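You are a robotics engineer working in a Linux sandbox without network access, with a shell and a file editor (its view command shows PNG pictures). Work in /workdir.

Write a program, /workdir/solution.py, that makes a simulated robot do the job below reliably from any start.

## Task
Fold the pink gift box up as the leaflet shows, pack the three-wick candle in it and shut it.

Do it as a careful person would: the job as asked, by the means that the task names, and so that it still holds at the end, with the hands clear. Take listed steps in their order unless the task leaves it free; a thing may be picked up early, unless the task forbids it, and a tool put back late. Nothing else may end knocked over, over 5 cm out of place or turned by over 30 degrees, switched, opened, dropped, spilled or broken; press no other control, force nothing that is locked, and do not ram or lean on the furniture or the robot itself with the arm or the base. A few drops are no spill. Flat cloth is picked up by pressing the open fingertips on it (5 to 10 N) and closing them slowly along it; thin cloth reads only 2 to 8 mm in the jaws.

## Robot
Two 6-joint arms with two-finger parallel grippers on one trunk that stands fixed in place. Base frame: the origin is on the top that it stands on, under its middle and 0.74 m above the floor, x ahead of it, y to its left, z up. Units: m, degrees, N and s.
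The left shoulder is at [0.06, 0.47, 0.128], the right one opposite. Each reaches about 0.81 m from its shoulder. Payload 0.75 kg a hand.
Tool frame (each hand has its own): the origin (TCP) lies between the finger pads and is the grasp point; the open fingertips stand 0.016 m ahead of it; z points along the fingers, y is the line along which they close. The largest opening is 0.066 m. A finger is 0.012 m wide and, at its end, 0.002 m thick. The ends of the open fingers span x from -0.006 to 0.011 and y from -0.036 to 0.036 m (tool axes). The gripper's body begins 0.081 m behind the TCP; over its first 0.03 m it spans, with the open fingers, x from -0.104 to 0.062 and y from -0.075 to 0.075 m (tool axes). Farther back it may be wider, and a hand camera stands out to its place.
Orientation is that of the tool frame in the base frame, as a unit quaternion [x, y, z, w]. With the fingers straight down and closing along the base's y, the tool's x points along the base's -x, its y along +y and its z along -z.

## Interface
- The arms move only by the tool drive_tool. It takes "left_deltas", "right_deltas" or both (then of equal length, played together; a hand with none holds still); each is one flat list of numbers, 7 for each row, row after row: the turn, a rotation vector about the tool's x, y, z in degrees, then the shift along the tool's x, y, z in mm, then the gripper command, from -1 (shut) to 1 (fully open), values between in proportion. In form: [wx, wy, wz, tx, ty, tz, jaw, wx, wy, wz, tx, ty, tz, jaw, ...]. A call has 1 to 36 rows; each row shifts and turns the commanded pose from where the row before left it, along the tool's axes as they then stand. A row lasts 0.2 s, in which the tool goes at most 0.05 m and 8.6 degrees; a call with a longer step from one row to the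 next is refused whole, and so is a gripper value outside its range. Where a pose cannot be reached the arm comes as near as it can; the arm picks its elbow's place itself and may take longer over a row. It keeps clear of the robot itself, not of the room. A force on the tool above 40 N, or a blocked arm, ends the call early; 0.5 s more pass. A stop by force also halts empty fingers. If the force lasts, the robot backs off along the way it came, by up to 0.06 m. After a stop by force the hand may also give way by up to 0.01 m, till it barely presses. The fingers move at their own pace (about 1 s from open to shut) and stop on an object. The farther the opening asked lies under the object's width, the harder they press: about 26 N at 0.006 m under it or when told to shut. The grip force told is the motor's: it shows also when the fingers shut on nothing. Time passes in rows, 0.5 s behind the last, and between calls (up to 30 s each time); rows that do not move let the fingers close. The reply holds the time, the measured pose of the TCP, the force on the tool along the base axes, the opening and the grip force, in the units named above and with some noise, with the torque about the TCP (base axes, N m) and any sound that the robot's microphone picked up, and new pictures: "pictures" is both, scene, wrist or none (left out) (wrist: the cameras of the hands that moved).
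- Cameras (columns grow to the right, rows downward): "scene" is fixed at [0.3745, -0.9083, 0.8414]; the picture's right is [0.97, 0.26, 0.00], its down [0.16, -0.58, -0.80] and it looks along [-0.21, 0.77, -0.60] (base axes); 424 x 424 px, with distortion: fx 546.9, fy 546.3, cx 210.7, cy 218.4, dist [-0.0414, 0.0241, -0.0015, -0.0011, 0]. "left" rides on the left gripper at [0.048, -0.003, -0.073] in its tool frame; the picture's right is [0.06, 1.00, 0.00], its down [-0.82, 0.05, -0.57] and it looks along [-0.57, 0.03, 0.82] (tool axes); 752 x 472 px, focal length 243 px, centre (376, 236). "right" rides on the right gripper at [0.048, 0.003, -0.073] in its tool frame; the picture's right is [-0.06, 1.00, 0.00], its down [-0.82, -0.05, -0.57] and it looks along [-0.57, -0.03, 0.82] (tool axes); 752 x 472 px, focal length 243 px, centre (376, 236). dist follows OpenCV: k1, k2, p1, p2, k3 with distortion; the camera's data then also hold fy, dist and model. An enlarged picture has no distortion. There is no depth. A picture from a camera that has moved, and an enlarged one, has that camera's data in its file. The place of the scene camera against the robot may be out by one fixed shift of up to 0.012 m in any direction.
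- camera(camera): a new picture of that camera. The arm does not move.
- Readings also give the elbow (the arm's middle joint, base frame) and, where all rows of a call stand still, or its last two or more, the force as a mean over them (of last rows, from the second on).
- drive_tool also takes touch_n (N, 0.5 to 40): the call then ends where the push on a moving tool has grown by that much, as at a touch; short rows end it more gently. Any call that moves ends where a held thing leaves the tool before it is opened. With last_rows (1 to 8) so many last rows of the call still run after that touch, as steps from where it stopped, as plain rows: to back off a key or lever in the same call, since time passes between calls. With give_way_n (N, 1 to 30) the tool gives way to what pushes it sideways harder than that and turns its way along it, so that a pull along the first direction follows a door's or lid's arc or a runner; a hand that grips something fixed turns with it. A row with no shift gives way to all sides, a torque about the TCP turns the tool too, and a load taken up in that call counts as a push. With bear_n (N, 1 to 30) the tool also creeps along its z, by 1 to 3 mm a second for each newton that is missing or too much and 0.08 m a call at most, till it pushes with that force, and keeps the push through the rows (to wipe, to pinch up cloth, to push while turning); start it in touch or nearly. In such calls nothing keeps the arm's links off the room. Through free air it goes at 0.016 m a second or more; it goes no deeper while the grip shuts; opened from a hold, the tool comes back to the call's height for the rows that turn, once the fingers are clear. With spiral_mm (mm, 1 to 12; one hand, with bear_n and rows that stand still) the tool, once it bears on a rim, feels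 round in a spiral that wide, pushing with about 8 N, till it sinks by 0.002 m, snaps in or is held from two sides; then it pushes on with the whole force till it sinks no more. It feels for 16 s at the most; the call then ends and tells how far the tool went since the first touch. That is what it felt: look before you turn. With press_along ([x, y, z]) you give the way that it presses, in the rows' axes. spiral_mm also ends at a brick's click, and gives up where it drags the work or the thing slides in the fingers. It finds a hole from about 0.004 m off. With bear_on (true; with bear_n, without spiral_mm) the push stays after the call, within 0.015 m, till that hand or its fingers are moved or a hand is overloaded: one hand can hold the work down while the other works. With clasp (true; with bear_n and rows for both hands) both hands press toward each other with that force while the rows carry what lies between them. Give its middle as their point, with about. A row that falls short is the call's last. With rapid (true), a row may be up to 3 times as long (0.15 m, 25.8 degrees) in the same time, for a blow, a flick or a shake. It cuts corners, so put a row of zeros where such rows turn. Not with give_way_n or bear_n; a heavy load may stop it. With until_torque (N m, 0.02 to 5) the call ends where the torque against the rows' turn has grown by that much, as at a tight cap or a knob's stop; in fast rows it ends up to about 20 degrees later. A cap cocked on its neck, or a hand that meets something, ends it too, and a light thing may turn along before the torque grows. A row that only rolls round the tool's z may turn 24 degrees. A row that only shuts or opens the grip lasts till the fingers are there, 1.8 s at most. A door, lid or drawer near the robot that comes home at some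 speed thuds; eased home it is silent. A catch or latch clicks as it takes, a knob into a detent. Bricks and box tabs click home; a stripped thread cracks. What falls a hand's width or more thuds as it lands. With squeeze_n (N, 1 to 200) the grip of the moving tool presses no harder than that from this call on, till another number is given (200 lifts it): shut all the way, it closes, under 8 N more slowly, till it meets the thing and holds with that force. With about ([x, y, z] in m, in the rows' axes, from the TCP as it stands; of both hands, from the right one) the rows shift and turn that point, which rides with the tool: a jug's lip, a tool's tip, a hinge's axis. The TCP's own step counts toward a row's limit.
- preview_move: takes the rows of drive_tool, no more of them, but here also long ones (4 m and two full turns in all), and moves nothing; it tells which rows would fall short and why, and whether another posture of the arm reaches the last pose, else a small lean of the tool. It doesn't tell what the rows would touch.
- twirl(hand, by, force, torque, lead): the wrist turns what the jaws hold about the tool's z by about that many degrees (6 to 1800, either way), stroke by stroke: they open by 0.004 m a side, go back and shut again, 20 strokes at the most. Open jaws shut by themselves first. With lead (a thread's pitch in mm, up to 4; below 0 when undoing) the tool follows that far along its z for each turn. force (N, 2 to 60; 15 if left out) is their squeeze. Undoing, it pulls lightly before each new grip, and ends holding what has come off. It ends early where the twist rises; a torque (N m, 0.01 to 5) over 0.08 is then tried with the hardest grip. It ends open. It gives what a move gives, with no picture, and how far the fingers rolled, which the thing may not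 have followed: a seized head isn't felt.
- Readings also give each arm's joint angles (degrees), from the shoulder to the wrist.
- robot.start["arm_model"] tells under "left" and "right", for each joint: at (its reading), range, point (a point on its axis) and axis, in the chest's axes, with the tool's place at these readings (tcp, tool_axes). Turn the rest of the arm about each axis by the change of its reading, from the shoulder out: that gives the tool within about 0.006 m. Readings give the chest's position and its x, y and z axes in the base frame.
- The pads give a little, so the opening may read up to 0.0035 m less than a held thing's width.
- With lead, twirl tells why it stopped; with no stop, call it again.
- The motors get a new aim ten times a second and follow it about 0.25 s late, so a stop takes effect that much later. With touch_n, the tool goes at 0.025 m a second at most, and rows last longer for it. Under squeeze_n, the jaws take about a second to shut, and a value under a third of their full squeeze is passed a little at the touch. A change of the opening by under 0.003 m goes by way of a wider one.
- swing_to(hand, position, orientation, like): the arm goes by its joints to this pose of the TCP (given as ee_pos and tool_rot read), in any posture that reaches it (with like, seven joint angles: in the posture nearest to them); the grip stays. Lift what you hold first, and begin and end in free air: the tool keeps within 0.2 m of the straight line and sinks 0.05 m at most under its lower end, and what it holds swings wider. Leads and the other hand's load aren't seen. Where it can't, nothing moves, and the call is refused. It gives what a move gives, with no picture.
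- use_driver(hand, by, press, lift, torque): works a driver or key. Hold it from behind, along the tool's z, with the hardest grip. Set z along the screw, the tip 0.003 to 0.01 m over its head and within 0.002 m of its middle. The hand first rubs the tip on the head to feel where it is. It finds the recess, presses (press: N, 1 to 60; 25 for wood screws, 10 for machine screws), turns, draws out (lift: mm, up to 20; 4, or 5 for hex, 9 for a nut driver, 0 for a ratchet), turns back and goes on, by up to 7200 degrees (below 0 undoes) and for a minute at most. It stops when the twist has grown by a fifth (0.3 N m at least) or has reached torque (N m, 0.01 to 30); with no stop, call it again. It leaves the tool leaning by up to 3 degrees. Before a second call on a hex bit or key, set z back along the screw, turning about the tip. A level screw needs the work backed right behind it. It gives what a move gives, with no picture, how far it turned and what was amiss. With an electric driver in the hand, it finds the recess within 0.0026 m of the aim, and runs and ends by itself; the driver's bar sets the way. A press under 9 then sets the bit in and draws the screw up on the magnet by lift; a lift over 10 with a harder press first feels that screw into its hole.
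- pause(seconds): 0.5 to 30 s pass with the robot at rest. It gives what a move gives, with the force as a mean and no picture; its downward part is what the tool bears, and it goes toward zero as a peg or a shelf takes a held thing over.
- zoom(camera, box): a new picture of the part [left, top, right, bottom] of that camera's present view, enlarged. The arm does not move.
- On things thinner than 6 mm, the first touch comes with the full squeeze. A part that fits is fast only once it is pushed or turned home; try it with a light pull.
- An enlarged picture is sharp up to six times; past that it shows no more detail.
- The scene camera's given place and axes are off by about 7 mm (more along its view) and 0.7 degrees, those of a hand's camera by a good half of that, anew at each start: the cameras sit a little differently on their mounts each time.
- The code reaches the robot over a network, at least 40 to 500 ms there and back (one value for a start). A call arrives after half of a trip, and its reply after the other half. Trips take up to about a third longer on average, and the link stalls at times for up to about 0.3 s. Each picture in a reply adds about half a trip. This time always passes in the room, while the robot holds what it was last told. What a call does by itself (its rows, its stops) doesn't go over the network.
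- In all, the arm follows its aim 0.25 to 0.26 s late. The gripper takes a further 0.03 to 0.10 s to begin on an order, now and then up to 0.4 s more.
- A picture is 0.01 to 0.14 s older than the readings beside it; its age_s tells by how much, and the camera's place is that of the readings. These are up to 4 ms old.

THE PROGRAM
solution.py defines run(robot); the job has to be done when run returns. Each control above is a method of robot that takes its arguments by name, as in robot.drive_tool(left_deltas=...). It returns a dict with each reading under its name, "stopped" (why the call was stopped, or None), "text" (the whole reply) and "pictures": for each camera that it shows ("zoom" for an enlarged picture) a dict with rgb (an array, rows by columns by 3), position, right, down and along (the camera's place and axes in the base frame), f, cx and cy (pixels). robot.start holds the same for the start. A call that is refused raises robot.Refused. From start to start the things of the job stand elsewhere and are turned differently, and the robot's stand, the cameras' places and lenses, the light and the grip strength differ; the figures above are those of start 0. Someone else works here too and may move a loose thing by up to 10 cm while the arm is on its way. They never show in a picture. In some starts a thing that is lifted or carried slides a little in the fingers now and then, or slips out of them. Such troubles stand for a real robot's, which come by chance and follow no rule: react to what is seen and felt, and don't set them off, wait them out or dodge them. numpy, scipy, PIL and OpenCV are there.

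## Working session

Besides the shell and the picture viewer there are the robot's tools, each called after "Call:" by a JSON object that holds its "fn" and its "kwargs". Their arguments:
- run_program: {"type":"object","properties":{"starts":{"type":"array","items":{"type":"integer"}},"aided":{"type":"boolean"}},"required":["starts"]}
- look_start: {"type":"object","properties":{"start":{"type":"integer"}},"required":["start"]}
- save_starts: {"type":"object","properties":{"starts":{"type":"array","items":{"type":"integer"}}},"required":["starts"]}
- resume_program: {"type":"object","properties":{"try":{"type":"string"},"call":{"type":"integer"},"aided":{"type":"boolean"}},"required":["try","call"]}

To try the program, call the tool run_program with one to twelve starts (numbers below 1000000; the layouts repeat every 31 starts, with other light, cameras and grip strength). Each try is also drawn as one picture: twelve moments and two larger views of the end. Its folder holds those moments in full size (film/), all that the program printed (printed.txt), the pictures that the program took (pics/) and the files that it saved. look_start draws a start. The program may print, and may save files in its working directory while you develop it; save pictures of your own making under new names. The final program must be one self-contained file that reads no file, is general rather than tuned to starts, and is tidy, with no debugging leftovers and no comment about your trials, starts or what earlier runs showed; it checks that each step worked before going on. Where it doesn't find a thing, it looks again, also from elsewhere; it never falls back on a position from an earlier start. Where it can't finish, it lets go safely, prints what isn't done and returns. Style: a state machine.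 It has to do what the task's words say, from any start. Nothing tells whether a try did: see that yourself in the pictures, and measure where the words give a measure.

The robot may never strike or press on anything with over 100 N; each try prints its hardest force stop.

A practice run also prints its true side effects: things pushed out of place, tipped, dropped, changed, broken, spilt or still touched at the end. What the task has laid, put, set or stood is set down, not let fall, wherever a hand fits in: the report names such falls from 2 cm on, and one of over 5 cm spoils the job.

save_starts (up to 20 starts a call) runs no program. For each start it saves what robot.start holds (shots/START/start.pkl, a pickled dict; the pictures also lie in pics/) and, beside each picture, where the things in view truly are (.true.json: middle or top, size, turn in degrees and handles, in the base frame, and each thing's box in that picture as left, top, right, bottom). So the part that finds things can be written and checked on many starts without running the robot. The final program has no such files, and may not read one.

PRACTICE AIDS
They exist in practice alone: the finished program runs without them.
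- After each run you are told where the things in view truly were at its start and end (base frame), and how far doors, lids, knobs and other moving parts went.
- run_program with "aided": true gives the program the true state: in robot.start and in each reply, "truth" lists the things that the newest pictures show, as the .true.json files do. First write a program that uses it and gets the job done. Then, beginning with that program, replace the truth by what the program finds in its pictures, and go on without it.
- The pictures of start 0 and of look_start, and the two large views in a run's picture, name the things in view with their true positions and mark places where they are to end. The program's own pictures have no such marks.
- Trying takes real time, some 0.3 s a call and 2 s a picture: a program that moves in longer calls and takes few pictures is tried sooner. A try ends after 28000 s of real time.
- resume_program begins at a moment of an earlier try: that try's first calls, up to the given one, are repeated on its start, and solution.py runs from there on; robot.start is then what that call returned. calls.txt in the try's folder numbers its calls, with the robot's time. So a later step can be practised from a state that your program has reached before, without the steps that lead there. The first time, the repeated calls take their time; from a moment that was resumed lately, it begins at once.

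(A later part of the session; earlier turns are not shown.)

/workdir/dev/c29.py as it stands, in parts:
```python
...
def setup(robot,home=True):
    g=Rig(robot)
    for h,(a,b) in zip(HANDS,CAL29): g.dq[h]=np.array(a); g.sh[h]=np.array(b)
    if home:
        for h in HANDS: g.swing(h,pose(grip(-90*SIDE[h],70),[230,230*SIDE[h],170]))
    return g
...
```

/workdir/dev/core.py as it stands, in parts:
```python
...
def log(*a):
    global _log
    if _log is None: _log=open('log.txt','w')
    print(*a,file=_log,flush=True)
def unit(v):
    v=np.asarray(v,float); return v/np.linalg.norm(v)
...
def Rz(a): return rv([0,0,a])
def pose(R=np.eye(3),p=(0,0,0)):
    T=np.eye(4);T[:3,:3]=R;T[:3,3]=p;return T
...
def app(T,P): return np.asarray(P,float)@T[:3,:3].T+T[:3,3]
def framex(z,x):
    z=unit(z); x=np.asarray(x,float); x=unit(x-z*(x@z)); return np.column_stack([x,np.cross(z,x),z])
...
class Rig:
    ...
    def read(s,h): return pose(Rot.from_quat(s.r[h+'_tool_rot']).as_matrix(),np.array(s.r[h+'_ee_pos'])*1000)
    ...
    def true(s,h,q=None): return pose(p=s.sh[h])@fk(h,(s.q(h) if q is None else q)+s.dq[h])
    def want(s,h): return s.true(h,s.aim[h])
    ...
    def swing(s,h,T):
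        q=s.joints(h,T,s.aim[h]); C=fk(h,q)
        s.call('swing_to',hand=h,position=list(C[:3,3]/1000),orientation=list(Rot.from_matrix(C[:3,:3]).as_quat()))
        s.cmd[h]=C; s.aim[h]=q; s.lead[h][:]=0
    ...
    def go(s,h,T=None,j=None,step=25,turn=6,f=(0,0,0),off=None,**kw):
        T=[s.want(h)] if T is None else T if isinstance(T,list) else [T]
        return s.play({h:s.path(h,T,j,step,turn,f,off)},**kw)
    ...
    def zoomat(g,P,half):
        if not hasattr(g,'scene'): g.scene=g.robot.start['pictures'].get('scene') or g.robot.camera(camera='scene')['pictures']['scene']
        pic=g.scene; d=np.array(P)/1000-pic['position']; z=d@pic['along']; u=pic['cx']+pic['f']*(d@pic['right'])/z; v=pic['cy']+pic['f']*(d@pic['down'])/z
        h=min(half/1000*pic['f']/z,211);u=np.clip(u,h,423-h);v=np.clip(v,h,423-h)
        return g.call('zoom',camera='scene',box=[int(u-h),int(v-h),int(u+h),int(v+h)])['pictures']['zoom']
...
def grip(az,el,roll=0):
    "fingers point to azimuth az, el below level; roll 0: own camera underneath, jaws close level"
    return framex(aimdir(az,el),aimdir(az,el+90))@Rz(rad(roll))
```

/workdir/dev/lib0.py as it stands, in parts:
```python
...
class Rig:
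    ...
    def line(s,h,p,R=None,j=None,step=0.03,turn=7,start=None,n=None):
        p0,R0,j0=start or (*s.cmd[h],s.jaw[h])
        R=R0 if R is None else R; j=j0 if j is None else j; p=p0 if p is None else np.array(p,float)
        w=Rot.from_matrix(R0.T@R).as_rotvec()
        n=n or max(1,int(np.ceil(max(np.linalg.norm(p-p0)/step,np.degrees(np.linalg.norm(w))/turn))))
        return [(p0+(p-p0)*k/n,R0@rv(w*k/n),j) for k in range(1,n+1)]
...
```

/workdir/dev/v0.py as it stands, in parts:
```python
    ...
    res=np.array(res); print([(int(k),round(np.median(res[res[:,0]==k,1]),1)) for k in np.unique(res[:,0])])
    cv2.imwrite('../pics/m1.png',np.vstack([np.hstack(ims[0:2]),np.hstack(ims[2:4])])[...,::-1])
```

```bash
cd /workdir/dev; cat c29.py e5.py qc.py mk.sh lg.sh mont.py
```

```text
CAL29=[([0.022193405253939133, 0.017989953355183434, -0.02026441995961002, -0.023615359311933464, 0.07305809729250522, 0.008681289706940603], [7.465488218432993, 0.9968872958661006, 1.2944366502437241]), ([-7.013759325273188e-05, -0.0044219444762627815, 0.004529422513432847, -3.0871760639957016e-05, -0.004572442083969664, -0.015071139386375757], [-1.7400301036712853, 1.3781511594955012, -1.357109258697194])]
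def setup(robot,home=True):
    g=Rig(robot)
    for h,(a,b) in zip(HANDS,CAL29): g.dq[h]=np.array(a); g.sh[h]=np.array(b)
    if home:
        for h in HANDS: g.swing(h,pose(grip(-90*SIDE[h],70),[230,230*SIDE[h],170]))
    return g
def hold(g,h,F,R,uv,jaw=1,N=8):
    g.go(h,F@at(R,(*uv,40)),jaw,off=(5,0,16)); g.go(h,F@at(R,(*uv,3)),step=10); g.show(h,'down',F)
    g.go(h,f=(0,0,-N)); g.show(h,'hold',F)
def run(robot):
    g=setup(robot); F=boxframe(g.truth()); B=F[:3,:3]
    hold(g,'right',F,grip(90,48),(-10,-30),N=10)
    R=grip(-90,40,-90); off=(5,-33.5*np.sign(R[2,1]),16)
    u=-78
    g.go('left',F@at(R,(u,145,50),off),1,off=off)
    g.go('left',F@at(R,(u,142,1),off),step=10); g.show('left',0,F)
    g.go('left',[F@at(R,(u,134,1),off)]*2,step=4,f=[B@[0,-2,-1],B@[0,-4,-1]]); g.show('left',0,F)
    D=lambda a:np.array([0,np.cos(rad(a)),np.sin(rad(a))]); H=np.array([u,85,1.5])
    A=range(5,66,5)
    g.go('left',[F@at(R,H+49*D(b),off) for b in A],step=5,f=[B@D(b)*-4 for b in A]); g.show('left',60,F)
    g.go('left',[F@at(R,H+65*D(b),off) for b in(60,30,0)],pictures='both'); g.show('left','free',F)
    g.go('left',F@at(R,H+40*D(0),off),step=5); g.show('left','under',F)
    g.go('left',[F@at(R,H+40*D(b),off) for b in range(0,121,15)],step=8); g.show('left',120,F)
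    for a in(135,150,165,175,185):
        g.go('left',F@at(R,H+36*D(a),off),step=5); g.show('left',a,F)
    g.zoomat(app(F,(-60,60,30)),80)
    g.go('left',[F@at(R,H+40*D(b),off) for b in range(165,0,-15)],step=10,pictures='both'); g.show('left','back',F)
    # under the wall
    g.go('left',F@at(R,(-95,100,1),off),step=8); g.show('left','',F)
    g.go('left',F@at(R,(-95,88,3),off),step=4); g.show('left','',F)
    g.go('left',F@at(R,(-95,78,8),off),step=4); g.show('left','',F)
    E=lambda a:np.array([-np.cos(rad(a)),0,np.sin(rad(a))]); H=np.array([-54,75,1.5])
    for a in(20,40,60,80):
        g.go('left',F@at(R,H+42*E(a),off),step=5,pictures='scene'); g.show('left',a,F)
    g.zoomat(app(F,(-60,0,80)),200)
HALF=[(96,0),(97.5,6),(101,9.5),(106,11),(106,85.3),(103.8,85.3),(102.3,109),(88.3,134),(60,134),(56.5,130.5),None,(55,135),(55,141.3),(50.5,141.3),(50.5,148),(48,198),(38,198),None,(18,198),(-18,198),None,(-38,198),(-48,198),(-50.5,148),(-50.5,141.3),(-55,141.3),(-55,135),None,(-56.5,130.5),(-60,134),(-88.3,134),(-102.3,109),(-104,85.5),None,(-109.5,77),(-110.5,85),(-114,92),(-120,99),(-128,106),(-140,114),(-153,121.3),(-189,121.3),(-204.5,77.5),(-211.7,77.5),(-211.7,73.3),(-236,73.3),(-244,71.5),(-251.5,66.5),(-256,60),(-258,52),(-258,0)]
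def outline(step=4):
    P=[];N=[];I=[]
    for s in(1,-1):
        for k,(a,b) in enumerate(zip(HALF[:-1],HALF[1:])):
            if a is None or b is None: continue
            a=np.array(a,float)*[1,s];b=np.array(b,float)*[1,s];L=np.linalg.norm(b-a);n=max(1,int(L/step));t=(b-a)/L
            for i in range(n):
                P.append([*(a+(b-a)*(i+.5)/n),3]);N.append([t[1]*s,-t[0]*s,0]);I.append(k)
    return np.array(P),np.array(N),np.array(I)
OP,ON,OI=outline()
def pinkness(rgb):
    f=cv2.GaussianBlur(rgb.astype(np.float32),(0,0),.7)+4
    a=np.log(f[...,0]/f[...,1]);b=np.log(f[...,2]/f[...,1])
    return np.clip((a-.1)/.2,0,1)*np.clip((b+.35)/.25,0,1)*np.clip((f[...,0]-40)/30,0,1)
def camR(pic):
    M=np.column_stack([pic['right'],pic['down'],pic['along']]);u,_,v=np.linalg.svd(M);return u@v
def pr(pic,C,Rc,P):
    d=(P-C)@Rc; return np.column_stack([pic['cx']+pic['f']*d[:,0]/d[:,2],pic['cy']+pic['f']*d[:,1]/d[:,2]])-.5,d[:,2]
def fitflat(pic,c,B):
    pk=pinkness(pic['rgb']); C0=B.T@(pic['position']-c)*1000; R0=B.T@camR(pic); x=np.zeros(6)
    pose=lambda x:(C0+x[:3],rv(x[3:]/200)@R0)
    for rng in (30,20,12,8,5,4,3):
        uv,z=pr(pic,*pose(x),OP); n=pr(pic,*pose(x),OP+ON*.5)[0]-uv
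        t=pr(pic,*pose(x),OP+np.cross(ON,[0,0,.5]))[0]-uv; m=t[:,::-1]*[1,-1]; m/=np.linalg.norm(m,axis=1)[:,None]; m*=np.sign((m*n).sum(1))[:,None]
        s=np.arange(-rng-2,rng+2.1,.5); Q=uv[:,None]+m[:,None]*s[:,None]
        pf=map_coordinates(pk,[Q[...,1],Q[...,0]],order=1,cval=np.nan)
        gr=np.nan_to_num(pf[:,:-4]-pf[:,4:]); k=gr.argmax(1); 
        w=np.clip(gr-.3*gr.max(1)[:,None],0,None)*(abs(np.arange(gr.shape[1])-k[:,None])<5); off=(w*s[2:-2]).sum(1)/(w.sum(1)+1e-9)
        far=uv+m*(off[:,None]+6); lum=map_coordinates(pic['rgb'][...,0].astype(float),[far[:,1],far[:,0]],order=1)
        ok=(gr.max(1)>.3)&(z>20)&(lum>70); tg=uv+m*off[:,None]
        f=lambda x:np.r_[((pr(pic,*pose(x),OP[ok])[0]-tg[ok])*m[ok]).sum(1),x/30]
        r=least_squares(f,x,loss='cauchy',f_scale=rng/4); x=r.x
    return x,pose(x),ok,r.fun[:-6]

def quickcal(g,F):
    out={}
    for h in HANDS:
        sg=SIDE[h]; D=[]
        g.swing(h,pose(grip(-90*sg,70),[230,230*sg,170]))
    for h in HANDS:
        sg=SIDE[h]; D=[]
        for k,(az,el,ro,p) in enumerate([(0,80,0,(0,130,120)),(25,60,30,(20,120,100)),(-25,60,-20,(-20,100,90)),(0,50,0,(0,70,80)),(0,90,-25,(10,140,110))]):
            g.go(h,F@pose(grip((-90+az)*sg,el,ro*sg),np.array(p)*[1,sg,1])); g.go(h,pictures='wrist'); pic=g.r['pictures'][h]
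            x,(C,Rc),ok,r=fitflat(pic,F[:3,3]/1000,F[:3,:3]); log(h,ok.sum(),np.median(abs(r)),x)
            if ok.sum()>80 and np.median(abs(r))<.6: D.append((F@pose(Rc,C),inv(g.read(h))@pose(camR(pic),pic['position']*1000),g.q(h)))
            pickle.dump((pic,g.read(h)),open(f'fing_{h}.pkl','wb'))
        def res(x):
            o=[]
            for Tw,M,q in D:
                T=pose(p=x[12:15])@fk(h,q+rad(x[:6]))@pose(rv(rad(x[9:12])),x[6:9])@M
                o+=[*(T[:3,3]-Tw[:3,3]),*(3*deg(rotvec(T[:3,:3]@Tw[:3,:3].T)))]
            return np.r_[o,x[:6]/3,x[6:9]/2,x[9:12]/.4,x[12:15]/3]
        r=least_squares(res,np.zeros(15)); log(h,r.x,r.fun[:-15].reshape(-1,6).std(0))
        g.go(h,pose(grip(-90*sg,70),[230,230*sg,170]))
        g.dq[h]=rad(r.x[:6]); g.sh[h]=r.x[12:15]
#!/bin/bash
cd /workdir/dev; cat "$@" > ../solution.py; python3 -m py_compile ../solution.py
#!/bin/bash
cd /workdir; d=$(ls -d runs/* | tail -1); cat $d/log.txt | sed 's/  */ /g; s/\[ /[/g'; tail -5 $d/printed.txt
import sys,glob
from PIL import Image,ImageDraw
def mont(fs,cols,w,out='/workdir/pics/m1.png'):
    ims=[Image.open(f).convert('RGB') for f in fs]
    ims=[im.resize((w,int(im.height*w/im.width)),Image.LANCZOS) for im in ims]
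    rows=[ims[i:i+cols] for i in range(0,len(ims),cols)]
    W=Image.new('RGB',(w*cols,sum(max(i.height for i in r) for r in rows)))
    y=0;k=0
    for r in rows:
        for i,im in enumerate(r):
            W.paste(im,(i*w,y)); ImageDraw.Draw(W).text((i*w+3,y+3),fs[k].split('/')[-1][:-4],fill=(0,255,0));k+=1
        y+=max(i.height for i in r)
    W.save(out)
if __name__=='__main__':
    cols=int(sys.argv[1]);w=int(sys.argv[2]); mont(sys.argv[3:],cols,w)
```

View /workdir/start0/pics/000_scene.png

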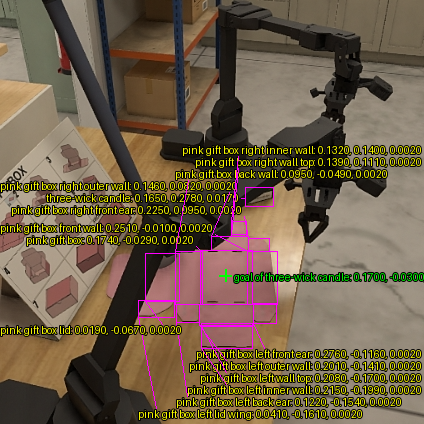

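```bash
cd /workdir; ls runs/014_start29 runs/014_start29/pics runs/014_start29/film pics; cat runs/014_start29/log.txt | sed 's/  */ /g' | cut -c1-220; cat dev/e6.py | head -50; python3 -c "
import json
for t in json.load(open('shots/29/pics/000_scene.true.json')): print(t)
" | cut -c1-500
```

```text
pics:
m1.png
m2.png

runs/014_start29:
calls.txt
film
film.png
log.txt
pics
printed.txt
solution.py

runs/014_start29/film:
00_0s.png
01_7s.png
02_15s.png
03_20s.png
04_27s.png
05_33s.png
06_45s.png
07_52s.png
08_59s.png
09_67s.png
10_91s.png
11_92s.png

runs/014_start29/pics:
000_left.json
000_left.png
000_right.json
000_right.png
000_scene.json
000_scene.png
009_left.json
009_left.png
019_zoom.json
019_zoom.png
020_left.json
020_left.png
043_zoom.json
043_zoom.png
down r 9.2 tip [ 61.1 -19.1 4.8] err [-0.9 0.9 1.8] F [ 0.9 1.9 -2.8] {} [[0.222, -0.012, 0.002], 89.0, 0]
hold r 10.8 tip [ 61.1 -19.8 4.6] err [-0.9 0.2 1.6] F [ 1.6 3.1 -11.1] {} [[0.222, -0.013, 0.002], 90.0, 0]
0 l 16.6 tip [ 76. 142. 0.6] err [ 1. 0. -0.4] F [ 1. -1.8 -2. ] {} [[0.222, -0.013, 0.002], 89.0, 0]
0 l 18.3 tip [ 76.4 133.9 0.9] err [ 1.4 -0.1 -0.1] F [-0.4 -5.1 -2.5] {} [[0.222, -0.014, 0.002], 89.0, 0]
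10 l 20.1 tip [ 76.9 133.6 5.2] err [ 1.9 0.4 -4.8] F [-0. -5.6 -1.9] {'right front ear': 5.0} [[0.222, -0.014, 0.002], 89.0, 0]
20 l 21.8 tip [ 76.9 131.3 14.8] err [ 1.9 0.3 -3.5] F [-1.6 -3.2 -1.8] {'right front ear': 16.2} [[0.222, -0.014, 0.002], 89.0, 0]
30 l 23.4 tip [ 76.7 127.7 23.9] err [ 1.7 0.3 -2.1] F [-0.5 -4.3 -3.2] {'right front ear': 27.6} [[0.222, -0.014, 0.002], 89.0, 0]
40 l 24.9 tip [ 76.7 123.6 30.8] err [ 1.7 1. -2.2] F [-0.4 -4.3 -4.3] {'right front ear': 36.8} [[0.222, -0.014, 0.002], 89.0, 0]
50 l 26.5 tip [ 76.6 117.8 37. ] err [ 1.6 1.3 -2. ] F [-1. -2.6 -3.6] {'right front ear': 46.6} [[0.222, -0.014, 0.002], 89.0, 0]
60 l 28.1 tip [ 76.7 111.3 42.2] err [ 1.7 1.8 -1.7] F [-2. -0.2 -1.9] {'right front ear': 56.4} [[0.222, -0.014, 0.002], 89.0, 0]
free l 29.6 tip [ 72.7 118.1 52.6] err [-2.3 0.6 -5.1] F [-2. 4.2 4.5] {'right front ear': 25.7} [[0.222, -0.014, 0.002], 89.0, 0]
free l 31.2 tip [ 74.8 148.7 1.9] err [-0.2 -1.3 0.4] F [-1. 2.4 3.3] {'right front ear': 25.7} [[0.222, -0.014, 0.002], 89.0, 0]
under l 33.0 tip [ 74.6 126.5 1.2] err [-0.4 1.5 -0.3] F [ 1.5 -3.1 -3.1] {'right front ear': 25.7} [[0.222, -0.014, 0.002], 89.0, 0]
45 l 35.3 tip [ 74.8 113.8 23. ] err [-0.2 0.6 -6.8] F [ 0.1 -0.4 0.2] {'right front ear': 39.8} [[0.222, -0.014, 0.002], 89.0, 0]
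back l 37.1 tip [ 72.6 122.2 12.1] err [-2.4 -1.4 0.2] F [1.2 0.2 2.7] {'right front ear': 26.6} [[0.222, -0.014, 0.002], 89.0, 0]
60 l 39.9 tip [ 73.7 107.5 29.1] err [-1.3 2.5 -7. ] F [ 0.4 -0.9 0.1] {'right front ear': 53.2} [[0.222, -0.014, 0.002], 89.0, 0]
back l 42.1 tip [ 74. 123.6 10.8] err [-1. -0.1 -1. ] F [ 1. -0.3 1.9] {'right front ear': 27.2} [[0.222, -0.014, 0.002], 89.0, 0]
75 l 45.3 tip [74.6 97. 36.3] err [-0.4 1.6 -3.9] F [ 1.3 -2.6 -1.8] {'right front ear': 72.8} [[0.222, -0.014, 0.002], 89.0, 0]
back l 47.9 tip [ 73.7 123.6 9.5] err [-1.3 -0.1 -2.4] F [-0.1 1.2 3.1] {'right front ear': 35.3} [[0.222, -0.014, 0.002], 89.0, 0]
90 l 51.5 tip [74.6 86.6 37.6] err [-0.4 1.6 -3.9] F [ 0.8 -2.1 -2.3] {'right front ear': 88.2} [[0.222, -0.014, 0.002], 89.0, 0]
back l 54.5 tip [ 74.3 122.5 9.1] err [-0.7 -1.1 -2.8] F [-1. 3.3 5.9] {'right front ear': 43.7} [[0.222, -0.014, 0.002], 89.0, 0]
105 l 58.7 tip [74.7 76.2 35.3] err [-0.3 1.5 -4.8] F [ 0.8 -1.9 -1.1] {'right front ear': 104.7} [[0.222, -0.014, 0.002], 89.0, 0]
back l 62.0 tip [ 75. 124. 11.2] err [ 0. 0.3 -0.7] F [ 0.3 -0. 1.1] {'right front ear': 52.8} [[0.222, -0.014, 0.002], 89.0, 0]
120 l 66.5 tip [75.1 66.2 31.1] err [ 0.1 1.2 -5. ] F [-0.4 0.4 1.1] {'right front ear': 121.5} [[0.222, -0.014, 0.002], 89.0, 0]
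back l 70.3 tip [ 75.3 122.7 9.9] err [ 0.3 -1. -1.9] F [-1. 2.1 2.6] {'right front ear': 62.1} [[0.222, -0.014, 0.002], 89.0, 0]
later l 91.1 tip [ 72.8 126. 5.9] err [-2.2 2.3 -6. ] F [ 0.6 -0.5 1.2] {'right front ear': 62.0} [[0.222, -0.015, 0.002], 89.0, 0]
def run(robot):
    g=Rig(robot); F=boxframe(g.truth()); D=[]
    rng=np.random.default_rng(0)
    for h in HANDS:
        g.swing(h,pose(grip(-90*SIDE[h],70),[230,230*SIDE[h],170])); log([l for l in g.r['text'].split('\n') if ':' not in l[:22] or 'top' in l])
        log(deg(g.q(h)-g.aim[h])); 
        for k in range(2):
            g.call('drive_tool',**{h+'_deltas':[0,0,0,0,0,0,1]*3}); log(deg(g.q(h)-g.aim[h]))
    for k in range(30):
        ways={}
        for h in HANDS:
            T=pose(grip(-90*SIDE[h]+rng.uniform(-25,25),rng.uniform(50,85),rng.uniform(-30,30)),np.array([230,230*SIDE[h],150])+rng.uniform(-50,50,3))
            ways[h]=g.path(h,[T])
        g.play(ways)
        a={h:(g.q(h),g.aim[h].copy(),g.lead[h].copy(),g.r[h+'_ft_force'],g.r[h+'_torque']) for h in HANDS}
        g.call('pause',seconds=1.0)
        b={h:(g.q(h),g.aim[h].copy(),g.lead[h].copy(),g.r[h+'_mean force'],g.r[h+'_torque']) for h in HANDS}
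        D.append((a,b))
    pickle.dump(D,open('e6.pkl','wb'))
time_s
things
```

```bash
cd /workdir; cat runs/015_start29/log.txt | sed 's/  */ /g' | cut -c1-200; cat runs/015_start29/calls.txt | head -30 | cut -c1-200; python3 - <<'E'
import json,glob
names=set()
for s in range(31):
    for f in glob.glob(f'shots/{s}/pics/*.true.json'):
        for t in json.load(open(f))['things']: names.add(t['name'])
print(names)
t=json.load(open('shots/29/pics/000_scene.true.json'))['things']
for x in t[:4]: print(x)
E
```

```text
down r 8.8 tip [-10. -29.6 4.8] err [0. 0.4 1.8] F [ 1.9 6.4 -5.4] {} [[0.222, -0.012, 0.002], 89.0, 0]
hold r 10.3 tip [ -9.8 -30.3 4.3] err [ 0.2 -0.3 1.3] F [ 0.8 2.8 -12.8] {} [[0.222, -0.013, 0.002], 89.0, 0]
0 l 16.1 tip [-77.6 141.8 2.3] err [ 0.4 -0.2 1.3] F [ 3.7 -18.4 -19.9] {} [[0.222, -0.013, 0.002], 89.0, 0]
0 l 17.7 tip [-79.4 130.3 2.7] err [-1.4 -3.7 1.7] F [ 0.8 -5. -3.6] {} [[0.222, -0.013, 0.002], 89.0, 0]
60 l 21.2 tip [-78.4 107. 44.1] err [-0.4 1.3 -1.8] F [-2.4 6.9 1.2] {} [[0.222, -0.013, 0.002], 89.0, 0]
free l 23.1 tip [-77. 149.3 2.2] err [ 1. -0.7 0.7] F [-1.6 5.8 5.3] {} [[0.222, -0.013, 0.002], 89.0, 0]
STOPPED stopped in row 3 (left hand): the force on the tool passed its limit at 40 N (the readings are from after the stop); the commanded pose is now the measured one
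under l 24.8 tip [-75.6 145.7 2.5] err [0. 0. 0.] F [ 0.2 -0.8 -1.4] {} [[0.222, -0.013, 0.002], 89.0, 0]
120 l 29.4 tip [-77.1 66.2 40.1] err [0.9 1.2 4. ] F [ 3.7 -20.4 -21.7] {} [[0.222, -0.013, 0.002], 89.0, 0]
135 l 30.9 tip [-77.2 60. 31.7] err [0.8 0.4 4.7] F [-5.5 22.6 16.2] {} [[0.222, -0.013, 0.002], 89.0, 0]
150 l 32.3 tip [-76.6 52.6 23.8] err [ 1.4 -1.2 4.3] F [-12.5 58. 50.2] {} [[0.222, -0.013, 0.002], 89.0, 0]
165 l 33.5 tip [-78.2 49.7 16. ] err [-0.2 -0.5 5.2] F [-1.2 4.6 2.7] {} [[0.222, -0.013, 0.002], 89.0, 0]
175 l 34.7 tip [-76.7 48.2 9.9] err [ 1.3 -0.9 5.2] F [-3.7 16.5 15.4] {} [[0.222, -0.013, 0.002], 89.0, 0]
185 l 35.9 tip [-76.7 46.9 4.5] err [ 1.3 -2.2 6.1] F [-4.9 22.8 21.2] {} [[0.222, -0.013, 0.002], 89.0, 0]
back l 41.6 tip [-76.4 123.7 16.1] err [1.6 0. 4.2] F [-5.5 22.9 23.2] {} [[0.222, -0.013, 0.002], 89.0, 0]
 l 43.4 tip [-93.9 100.2 5.1] err [1.1 0.2 4.1] F [-0.1 -4.2 -8.5] {} [[0.222, -0.013, 0.002], 89.0, 0]
 l 45.0 tip [-94.2 88.9 6.6] err [0.8 0.9 3.6] F [-3.1 13. 9.5] {} [[0.222, -0.013, 0.002], 89.0, 0]
 l 46.4 tip [-94.3 79.2 12.6] err [0.7 1.2 4.6] F [ 3.3 -24.1 -29.2] {} [[0.222, -0.013, 0.002], 89.0, 0]
20 l 47.6 tip [-94.2 77.2 18. ] err [-0.7 2.2 2.2] F [ 3.9 -22.3 -24.4] {} [[0.222, -0.013, 0.002], 89.0, 0]
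40 l 49.1 tip [-84.9 76.6 30.3] err [1.3 1.6 1.8] F [-6. 28.3 23.4] {} [[0.222, -0.013, 0.002], 89.0, 0]
60 l 50.7 tip [-74.3 75.5 39.3] err [0.7 0.5 1.4] F [-10. 43.4 35.6] {} [[0.222, -0.013, 0.002], 89.0, 0]
80 l 52.2 tip [-62. 76.3 45.3] err [-0.8 1.3 2.4] F [-4.3 17. 11.8] {} [[0.222, -0.013, 0.002], 89.0, 0]
1 2.1 s swing_to
2 4.5 s swing_to
3 7.1 s drive_tool
4 8.8 s drive_tool
5 10.3 s drive_tool
6 14.3 s drive_tool
7 16.1 s drive_tool
8 17.7 s drive_tool
9 21.2 s drive_tool
10 23.1 s drive_tool
11 24.8 s drive_tool
12 29.4 s drive_tool
13 30.9 s drive_tool
14 32.3 s drive_tool
15 33.5 s drive_tool
16 34.7 s drive_tool
17 35.9 s drive_tool
18 36.1 s zoom
19 41.6 s drive_tool
20 43.4 s drive_tool
21 45.0 s drive_tool
22 46.4 s drive_tool
23 47.6 s drive_tool
24 49.1 s drive_tool
25 50.7 s drive_tool
26 52.2 s drive_tool
27 52.6 s zoom
{'pink gift box right inner wall', 'pink gift box right lid wing', 'pink gift box lid', 'pink gift box left back ear', 'pink gift box left wall top', 'pink gift box right front ear', 'pink gift box', 'pink gift box back wall', 'pink gift box left outer wall', 'pink gift box front wall', 'pink gift box inside', 'pink gift box tuck flap', 'pink gift box left inner wall', 'pink gift box right outer wall', 'three-wick candle', 'pink gift box left front ear', 'pink gift box left lid wing', 'pink gift box right wall top', 'pink gift box right back ear'}
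{'name': 'pink gift box', 'centre': [0.222, -0.014, 0.002], 'size': [0.176, 0.108, 0.003], 'yaw': 89.0, 'tilt': 0, 'foot_top_z': [0.0, 0.003], 'box': [173, 218, 227, 258]}
{'name': 'three-wick candle', 'centre': [0.108, 0.269, 0.017], 'size': [0.125, 0.052, 0.034], 'yaw': 28.0, 'tilt': 0, 'foot_top_z': [0.0, 0.034], 'box': [257, 261, 297, 300]}
{'name': 'pink gift box inside', 'top': [0.218, -0.014, 0.003], 'size': [0.132, 0.081], 'yaw': 89.0}
{'name': 'pink gift box left front ear', 'centre': [0.3, -0.123, 0.002], 'handles': [[0.296, -0.141, 0.002]], 'moves': 'turns', 'axis': [-1.0, 0.01, 0.0], 'pivot': [0.302, -0.099, 0.002], 'now': -0.0, 'shut_open': [90.0, 0.0], 'box': [156, 218, 172, 229]}
```

View /workdir/runs/014_start29/film.png

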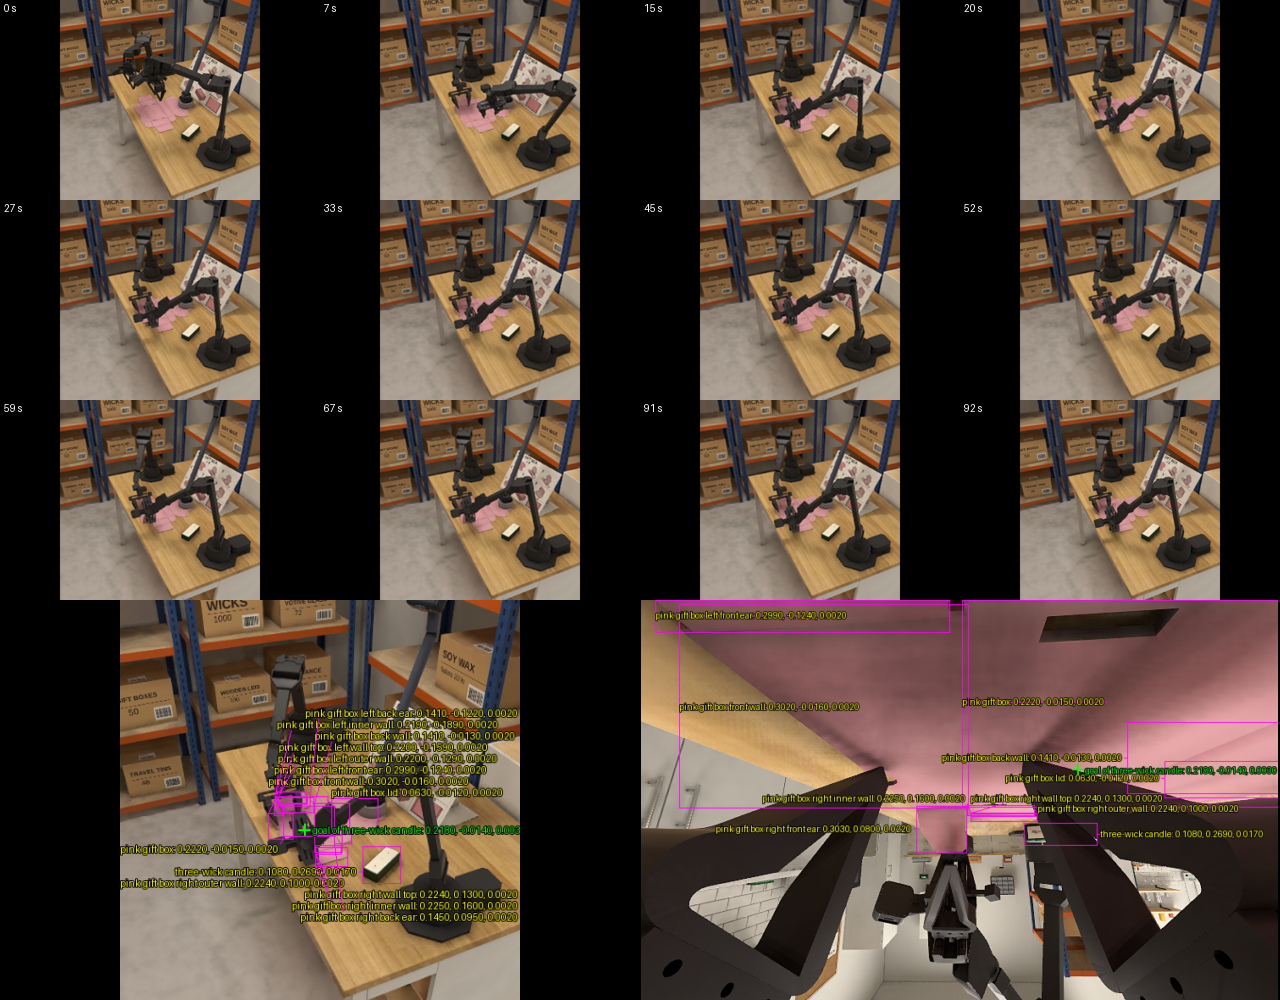

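```bash
cd /workdir; ls runs/00[2-8]*/pics/*zoom.png; python3 - <<'E'
import pickle
s=pickle.load(open('shots/29/start.pkl','rb'))
for j in s['arm_model']['left']['joints'] if 'joints' in s['arm_model']['left'] else [s['arm_model']['left']]: print(j)
E
```

```text
runs/004_start7/pics/001_zoom.png
runs/004_start7/pics/002_zoom.png
runs/004_start7/pics/003_zoom.png
runs/004_start7/pics/004_zoom.png
runs/004_start7/pics/005_zoom.png
runs/004_start7/pics/006_zoom.png
runs/004_start7/pics/007_zoom.png
runs/004_start7/pics/008_zoom.png
runs/004_start7/pics/010_zoom.png
runs/004_start7/pics/011_zoom.png
runs/004_start7/pics/012_zoom.png
runs/005_start4/pics/022_zoom.png
runs/006_start4/pics/004_zoom.png
runs/006_start4/pics/005_zoom.png
runs/006_start4/pics/006_zoom.png
runs/006_start4/pics/007_zoom.png
runs/006_start4/pics/008_zoom.png
runs/006_start4/pics/009_zoom.png
runs/006_start4/pics/013_zoom.png
runs/008_start4/pics/003_zoom.png
runs/008_start4/pics/005_zoom.png
runs/008_start4/pics/006_zoom.png
runs/008_start4/pics/007_zoom.png
runs/008_start4/pics/008_zoom.png
runs/008_start4/pics/009_zoom.png
runs/008_start4/pics/013_zoom.png
runs/008_start4/pics/016_zoom.png
runs/008_start4/pics/020_zoom.png
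runs/008_start4/pics/023_zoom.png
{'at': [49.15, 0.03, 0.0, 78.97, 0.01, 101.66, 49.08], 'range': [[-175.0, 175.0], [-104.0, 70.0], [0.0, 0.0], [2.0, 178.0], [-175.0, 175.0], [-105.0, 126.0], [-175.0, 175.0]], 'point': [[0.06, 0.47, -0.048], [0.06, 0.47, 0.0], [0.06, 0.47, 0.0], [0.099, 0.4248, 0.3], [0.2275, 0.2764, 0.3382], [0.2917, 0.2021, 0.3573], [0.2909, 0.203, 0.2525]], 'axis': [[0.0, 0.0, -1.0], [0.7564, 0.6541, 0.0], [0.0, 0.0, 0.0], [0.7564, 0.6541, 0.0], [-0.6421, 0.7425, -0.1909], [0.7564, 0.6541, -0.0003], [0.0077, -0.0085, 0.9999]], 'slides': [False, False, False, False, False, False, False], 'tcp': [0.2902, 0.2038, 0.1575], 'tool_axes': [[-1.0, 0.0004, 0.0069], [0.0005, 1.0, 0.0085], [-0.0069, 0.0085, -0.9999]]}
```

```bash
cd /workdir; python3 dev/mont.py 3 420 runs/006_start4/pics/00[4-9]_zoom.png
```

```text
(no output)
```

View /workdir/pics/m1.png

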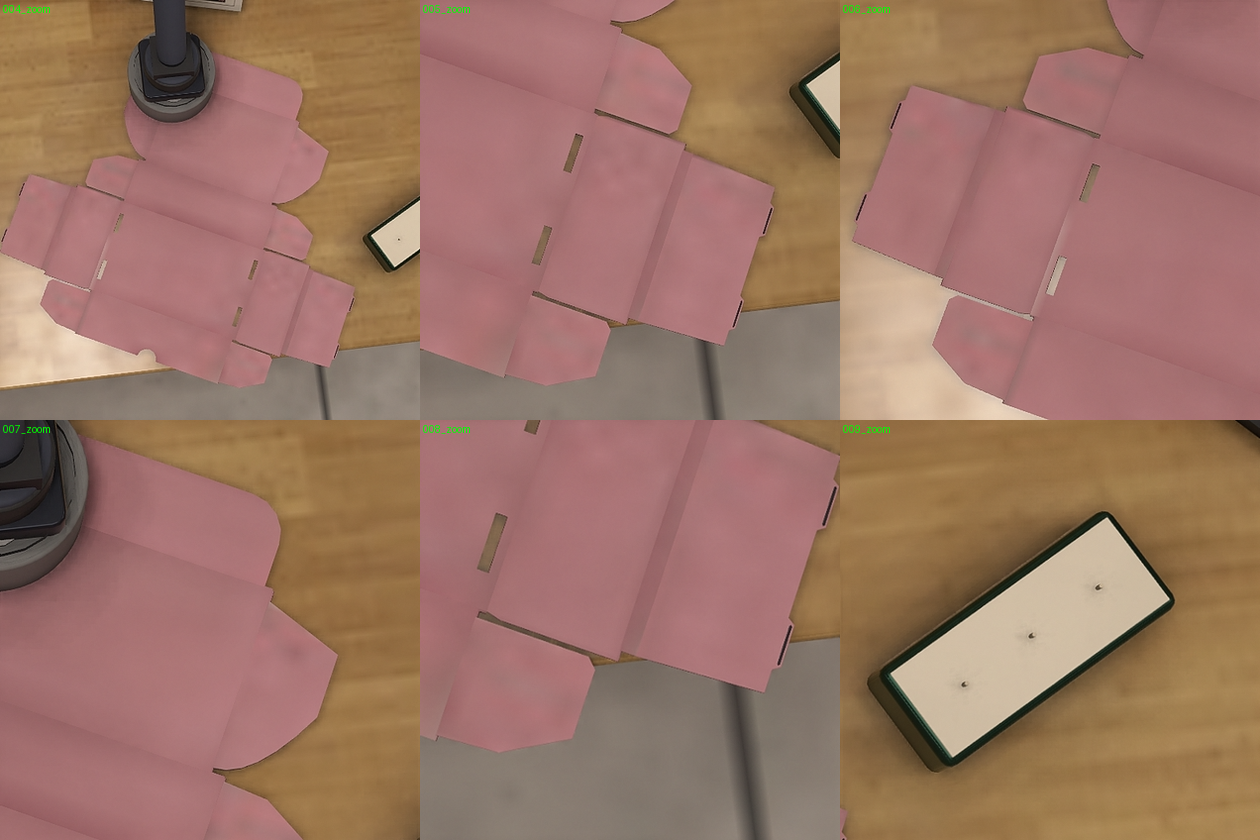

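```bash
cd /workdir; python3 dev/mont.py 4 330 runs/008_start4/pics/0{03,05,06,07,08,09,13,16}_zoom.png
```

```text
(no output)
```

View /workdir/pics/m1.png

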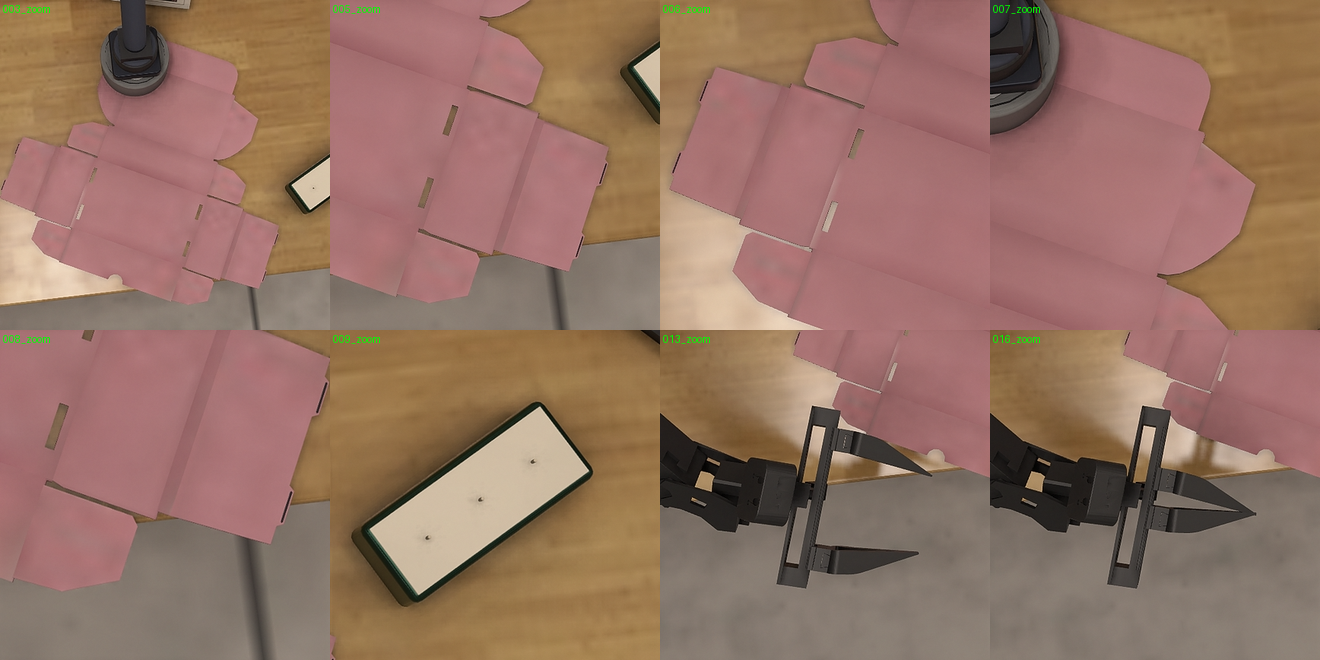

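```bash
cd /workdir/dev; cat > e7.py <<'E'
def run(robot):
    g=setup(robot); pic=robot.start['pictures']['scene']; C=np.array(pic['position'])*1000
    P=np.array([330,120,170.]); d=unit(P-C); out=[]
    g.swing('right',pose(grip(90,70),[200,-300,170]))
    z=unit(np.array([0,0,-1.])-d*(-d[2])); 
    for k,(R,j) in enumerate([(framex(z,np.cross(d,z)),-1),(framex(z,d),-1),(framex(z,d),1)]):
        if k==0 and R[0,0]>0: R=R@Rz(np.pi)
        try: g.swing('left',pose(R,P))
        except robot.Refused as e: log(e); continue
        g.go('left',None,j); g.go('left',[g.want('left')]*4)
        T=g.true('left'); z_=g.zoomat(app(T,(0,0,-80)),135); out.append((T,z_))
    pickle.dump(out,open('hand.pkl','wb'))
E
./mk.sh core.py c29.py e7.py
```

```text
(no output)
```

Call:
{"fn": "run_program", "kwargs": {"starts": [29], "aided": true}}

```text
start 29: the program ran to its end; ended at 21 s after 15 calls; force stops 0; side effects: none; picture: runs/016_start29/film.png
truly, at the start (base frame, m): pink gift box middle [0.222, -0.014, 0.002], turned 89.0 degrees; three-wick candle middle [0.108, 0.269, 0.017], turned 28.0 degrees; pink gift box inside top [0.218, -0.014, 0.003], turned 89.0 degrees; pink gift box left front ear middle [0.3, -0.123, 0.002], turned to -0.0 degrees (shut 90.0, open 0.0); pink gift box front wall middle [0.302, -0.014, 0.002], turned to 0.0 degrees (shut 90.0, open 0.0); pink gift box left outer wall middle [0.22, -0.129, 0.002], turned to -0.0 degrees (shut 90.0, open 0.0); pink gift box left wall top middle [0.22, -0.158, 0.002], turned to 0.0 degrees (shut 90.0, open 0.0); pink gift box right front ear middle [0.302, 0.094, 0.002], turned to -0.0 degrees (shut 90.0, open 0.0); pink gift box left inner wall middle [0.22, -0.188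, 0.002], turned to 0.0 degrees (shut 90.0, open 0.0); pink gift box left back ear middle [0.141, -0.121, 0.002], turned to 0.0 degrees (shut 90.0, open 0.0); pink gift box right outer wall middle [0.223, 0.101, 0.002], turned to -0.0 degrees (shut 90.0, open 0.0); pink gift box back wall middle [0.141, -0.013, 0.002], turned to -0.0 degrees (shut 90.0, open 0.0); pink gift box right inner wall middle [0.223, 0.161, 0.002], turned to 0.0 degrees (shut 90.0, open 0.0); pink gift box right wall top middle [0.223, 0.131, 0.002], turned to 0.0 degrees (shut 90.0, open 0.0); pink gift box right back ear middle [0.143, 0.096, 0.002], turned to 0.0 degrees (shut 90.0, open 0.0); pink gift box left lid wing middle [0.06, -0.108, 0.002], turned to 0.0 degrees (shut 90.0, open 0.0)
truly, at the end (base frame, m): pink gift box middle [0.222, -0.014, 0.002], turned 89.0 degrees; three-wick candle middle [0.108, 0.269, 0.017], turned 28.0 degrees; pink gift box inside top [0.218, -0.014, 0.003], turned 89.0 degrees; pink gift box right front ear middle [0.302, 0.094, 0.002], turned to -0.0 degrees (shut 90.0, open 0.0); pink gift box right wall top middle [0.223, 0.131, 0.002], turned to 0.0 degrees (shut 90.0, open 0.0); pink gift box right outer wall middle [0.223, 0.101, 0.002], turned to -0.0 degrees (shut 90.0, open 0.0); pink gift box right inner wall middle [0.223, 0.161, 0.002], turned to 0.0 degrees (shut 90.0, open 0.0); pink gift box left inner wall middle [0.22, -0.188, 0.002], turned to 0.0 degrees (shut 90.0, open 0.0); pink gift box front wall middle [0.302, -0.014, 0.002], turned to 0.0 degrees (shut 90.0, open 0.0); pink gift box left wall top middle [0.22, -0.158, 0.002], turned to 0.0 degrees (shut 90.0, open 0.0); pink gift box left outer wall middle [0.22, -0.129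, 0.002], turned to -0.0 degrees (shut 90.0, open 0.0); pink gift box right back ear middle [0.143, 0.096, 0.002], turned to 0.0 degrees (shut 90.0, open 0.0); pink gift box left back ear middle [0.141, -0.121, 0.002], turned to 0.0 degrees (shut 90.0, open 0.0); pink gift box left front ear middle [0.3, -0.123, 0.002], turned to -0.0 degrees (shut 90.0, open 0.0); pink gift box back wall middle [0.141, -0.013, 0.002], turned to -0.0 degrees (shut 90.0, open 0.0); pink gift box left lid wing middle [0.06, -0.108, 0.002], turned to 0.0 degrees (shut 90.0, open 0.0)
truly, parts that move: pink gift box left front ear turns from 90 (shut) to 0 (open) degrees: -0 at the start, -0 to -0 on the way, -0 at the end; pink gift box front wall turns from 90 (shut) to 0 (open) degrees: 0 at the start, 0 to 0 on the way, 0 at the end; pink gift box left outer wall turns from 90 (shut) to 0 (open) degrees: -0 at the start, -0 to -0 on the way, -0 at the end; pink gift box left wall top turns from 90 (shut) to 0 (open) degrees: 0 at the start, 0 to 0 on the way, 0 at the end; pink gift box right front ear turns from 90 (shut) to 0 (open) degrees: -0 at the start, -0 to -0 on the way, -0 at the end; pink gift box left inner wall turns from 90 (shut) to 0 (open) degrees: 0 at the start, 0 to 0 on the way, 0 at the end; pink gift box left back ear turns from 90 (shut) to 0 (open) degrees: 0 at the start, 0 to 0 on the way, 0 at the end; pink gift box right outer wall turns from 90 (shut) to 0 (open) degrees: -0 at the start, -0 to -0 on the way, -0 at the end
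```

```bash
cd /workdir/dev; cat > t.py <<'E'
exec(open('core.py').read())
o=pickle.load(open('../runs/016_start29/hand.pkl','rb')); ims=[]
for k,(T,pic) in enumerate(o):
    a=np.arange(-130,130,.5); z=np.arange(-220,40,.5); A,Z=np.meshgrid(a,z)
    P=np.stack([A,0*A,Z] if k==0 else [0*A+5,A,Z],-1); d=app(T,P)/1000-pic['position']
    u=pic['cx']+pic['f']*(d@pic['right'])/(d@pic['along']); v=pic['cy']+pic['f']*(d@pic['down'])/(d@pic['along'])
    im=cv2.remap(pic['rgb'],u.astype('f4'),v.astype('f4'),cv2.INTER_LINEAR); im=(255*(im/255.)**.6).astype('u1')
    for t in range(-120,121,20): cv2.line(im,(2*t+260,0),(2*t+260,519),(0,200,0) if t else (255,0,0),1); cv2.putText(im,str(t),(2*t+250,515),0,.3,(255,255,0))
    for t in range(-220,40,20): cv2.line(im,(0,2*t+440),(519,2*t+440),(0,200,0) if t else (255,0,0),1); cv2.putText(im,str(t),(0,2*t+440),0,.3,(255,255,0))
    ims.append(im)
cv2.imwrite('../pics/m1.png',np.hstack(ims)[...,::-1])
E
python3 t.py
```

```text
(no output)
```

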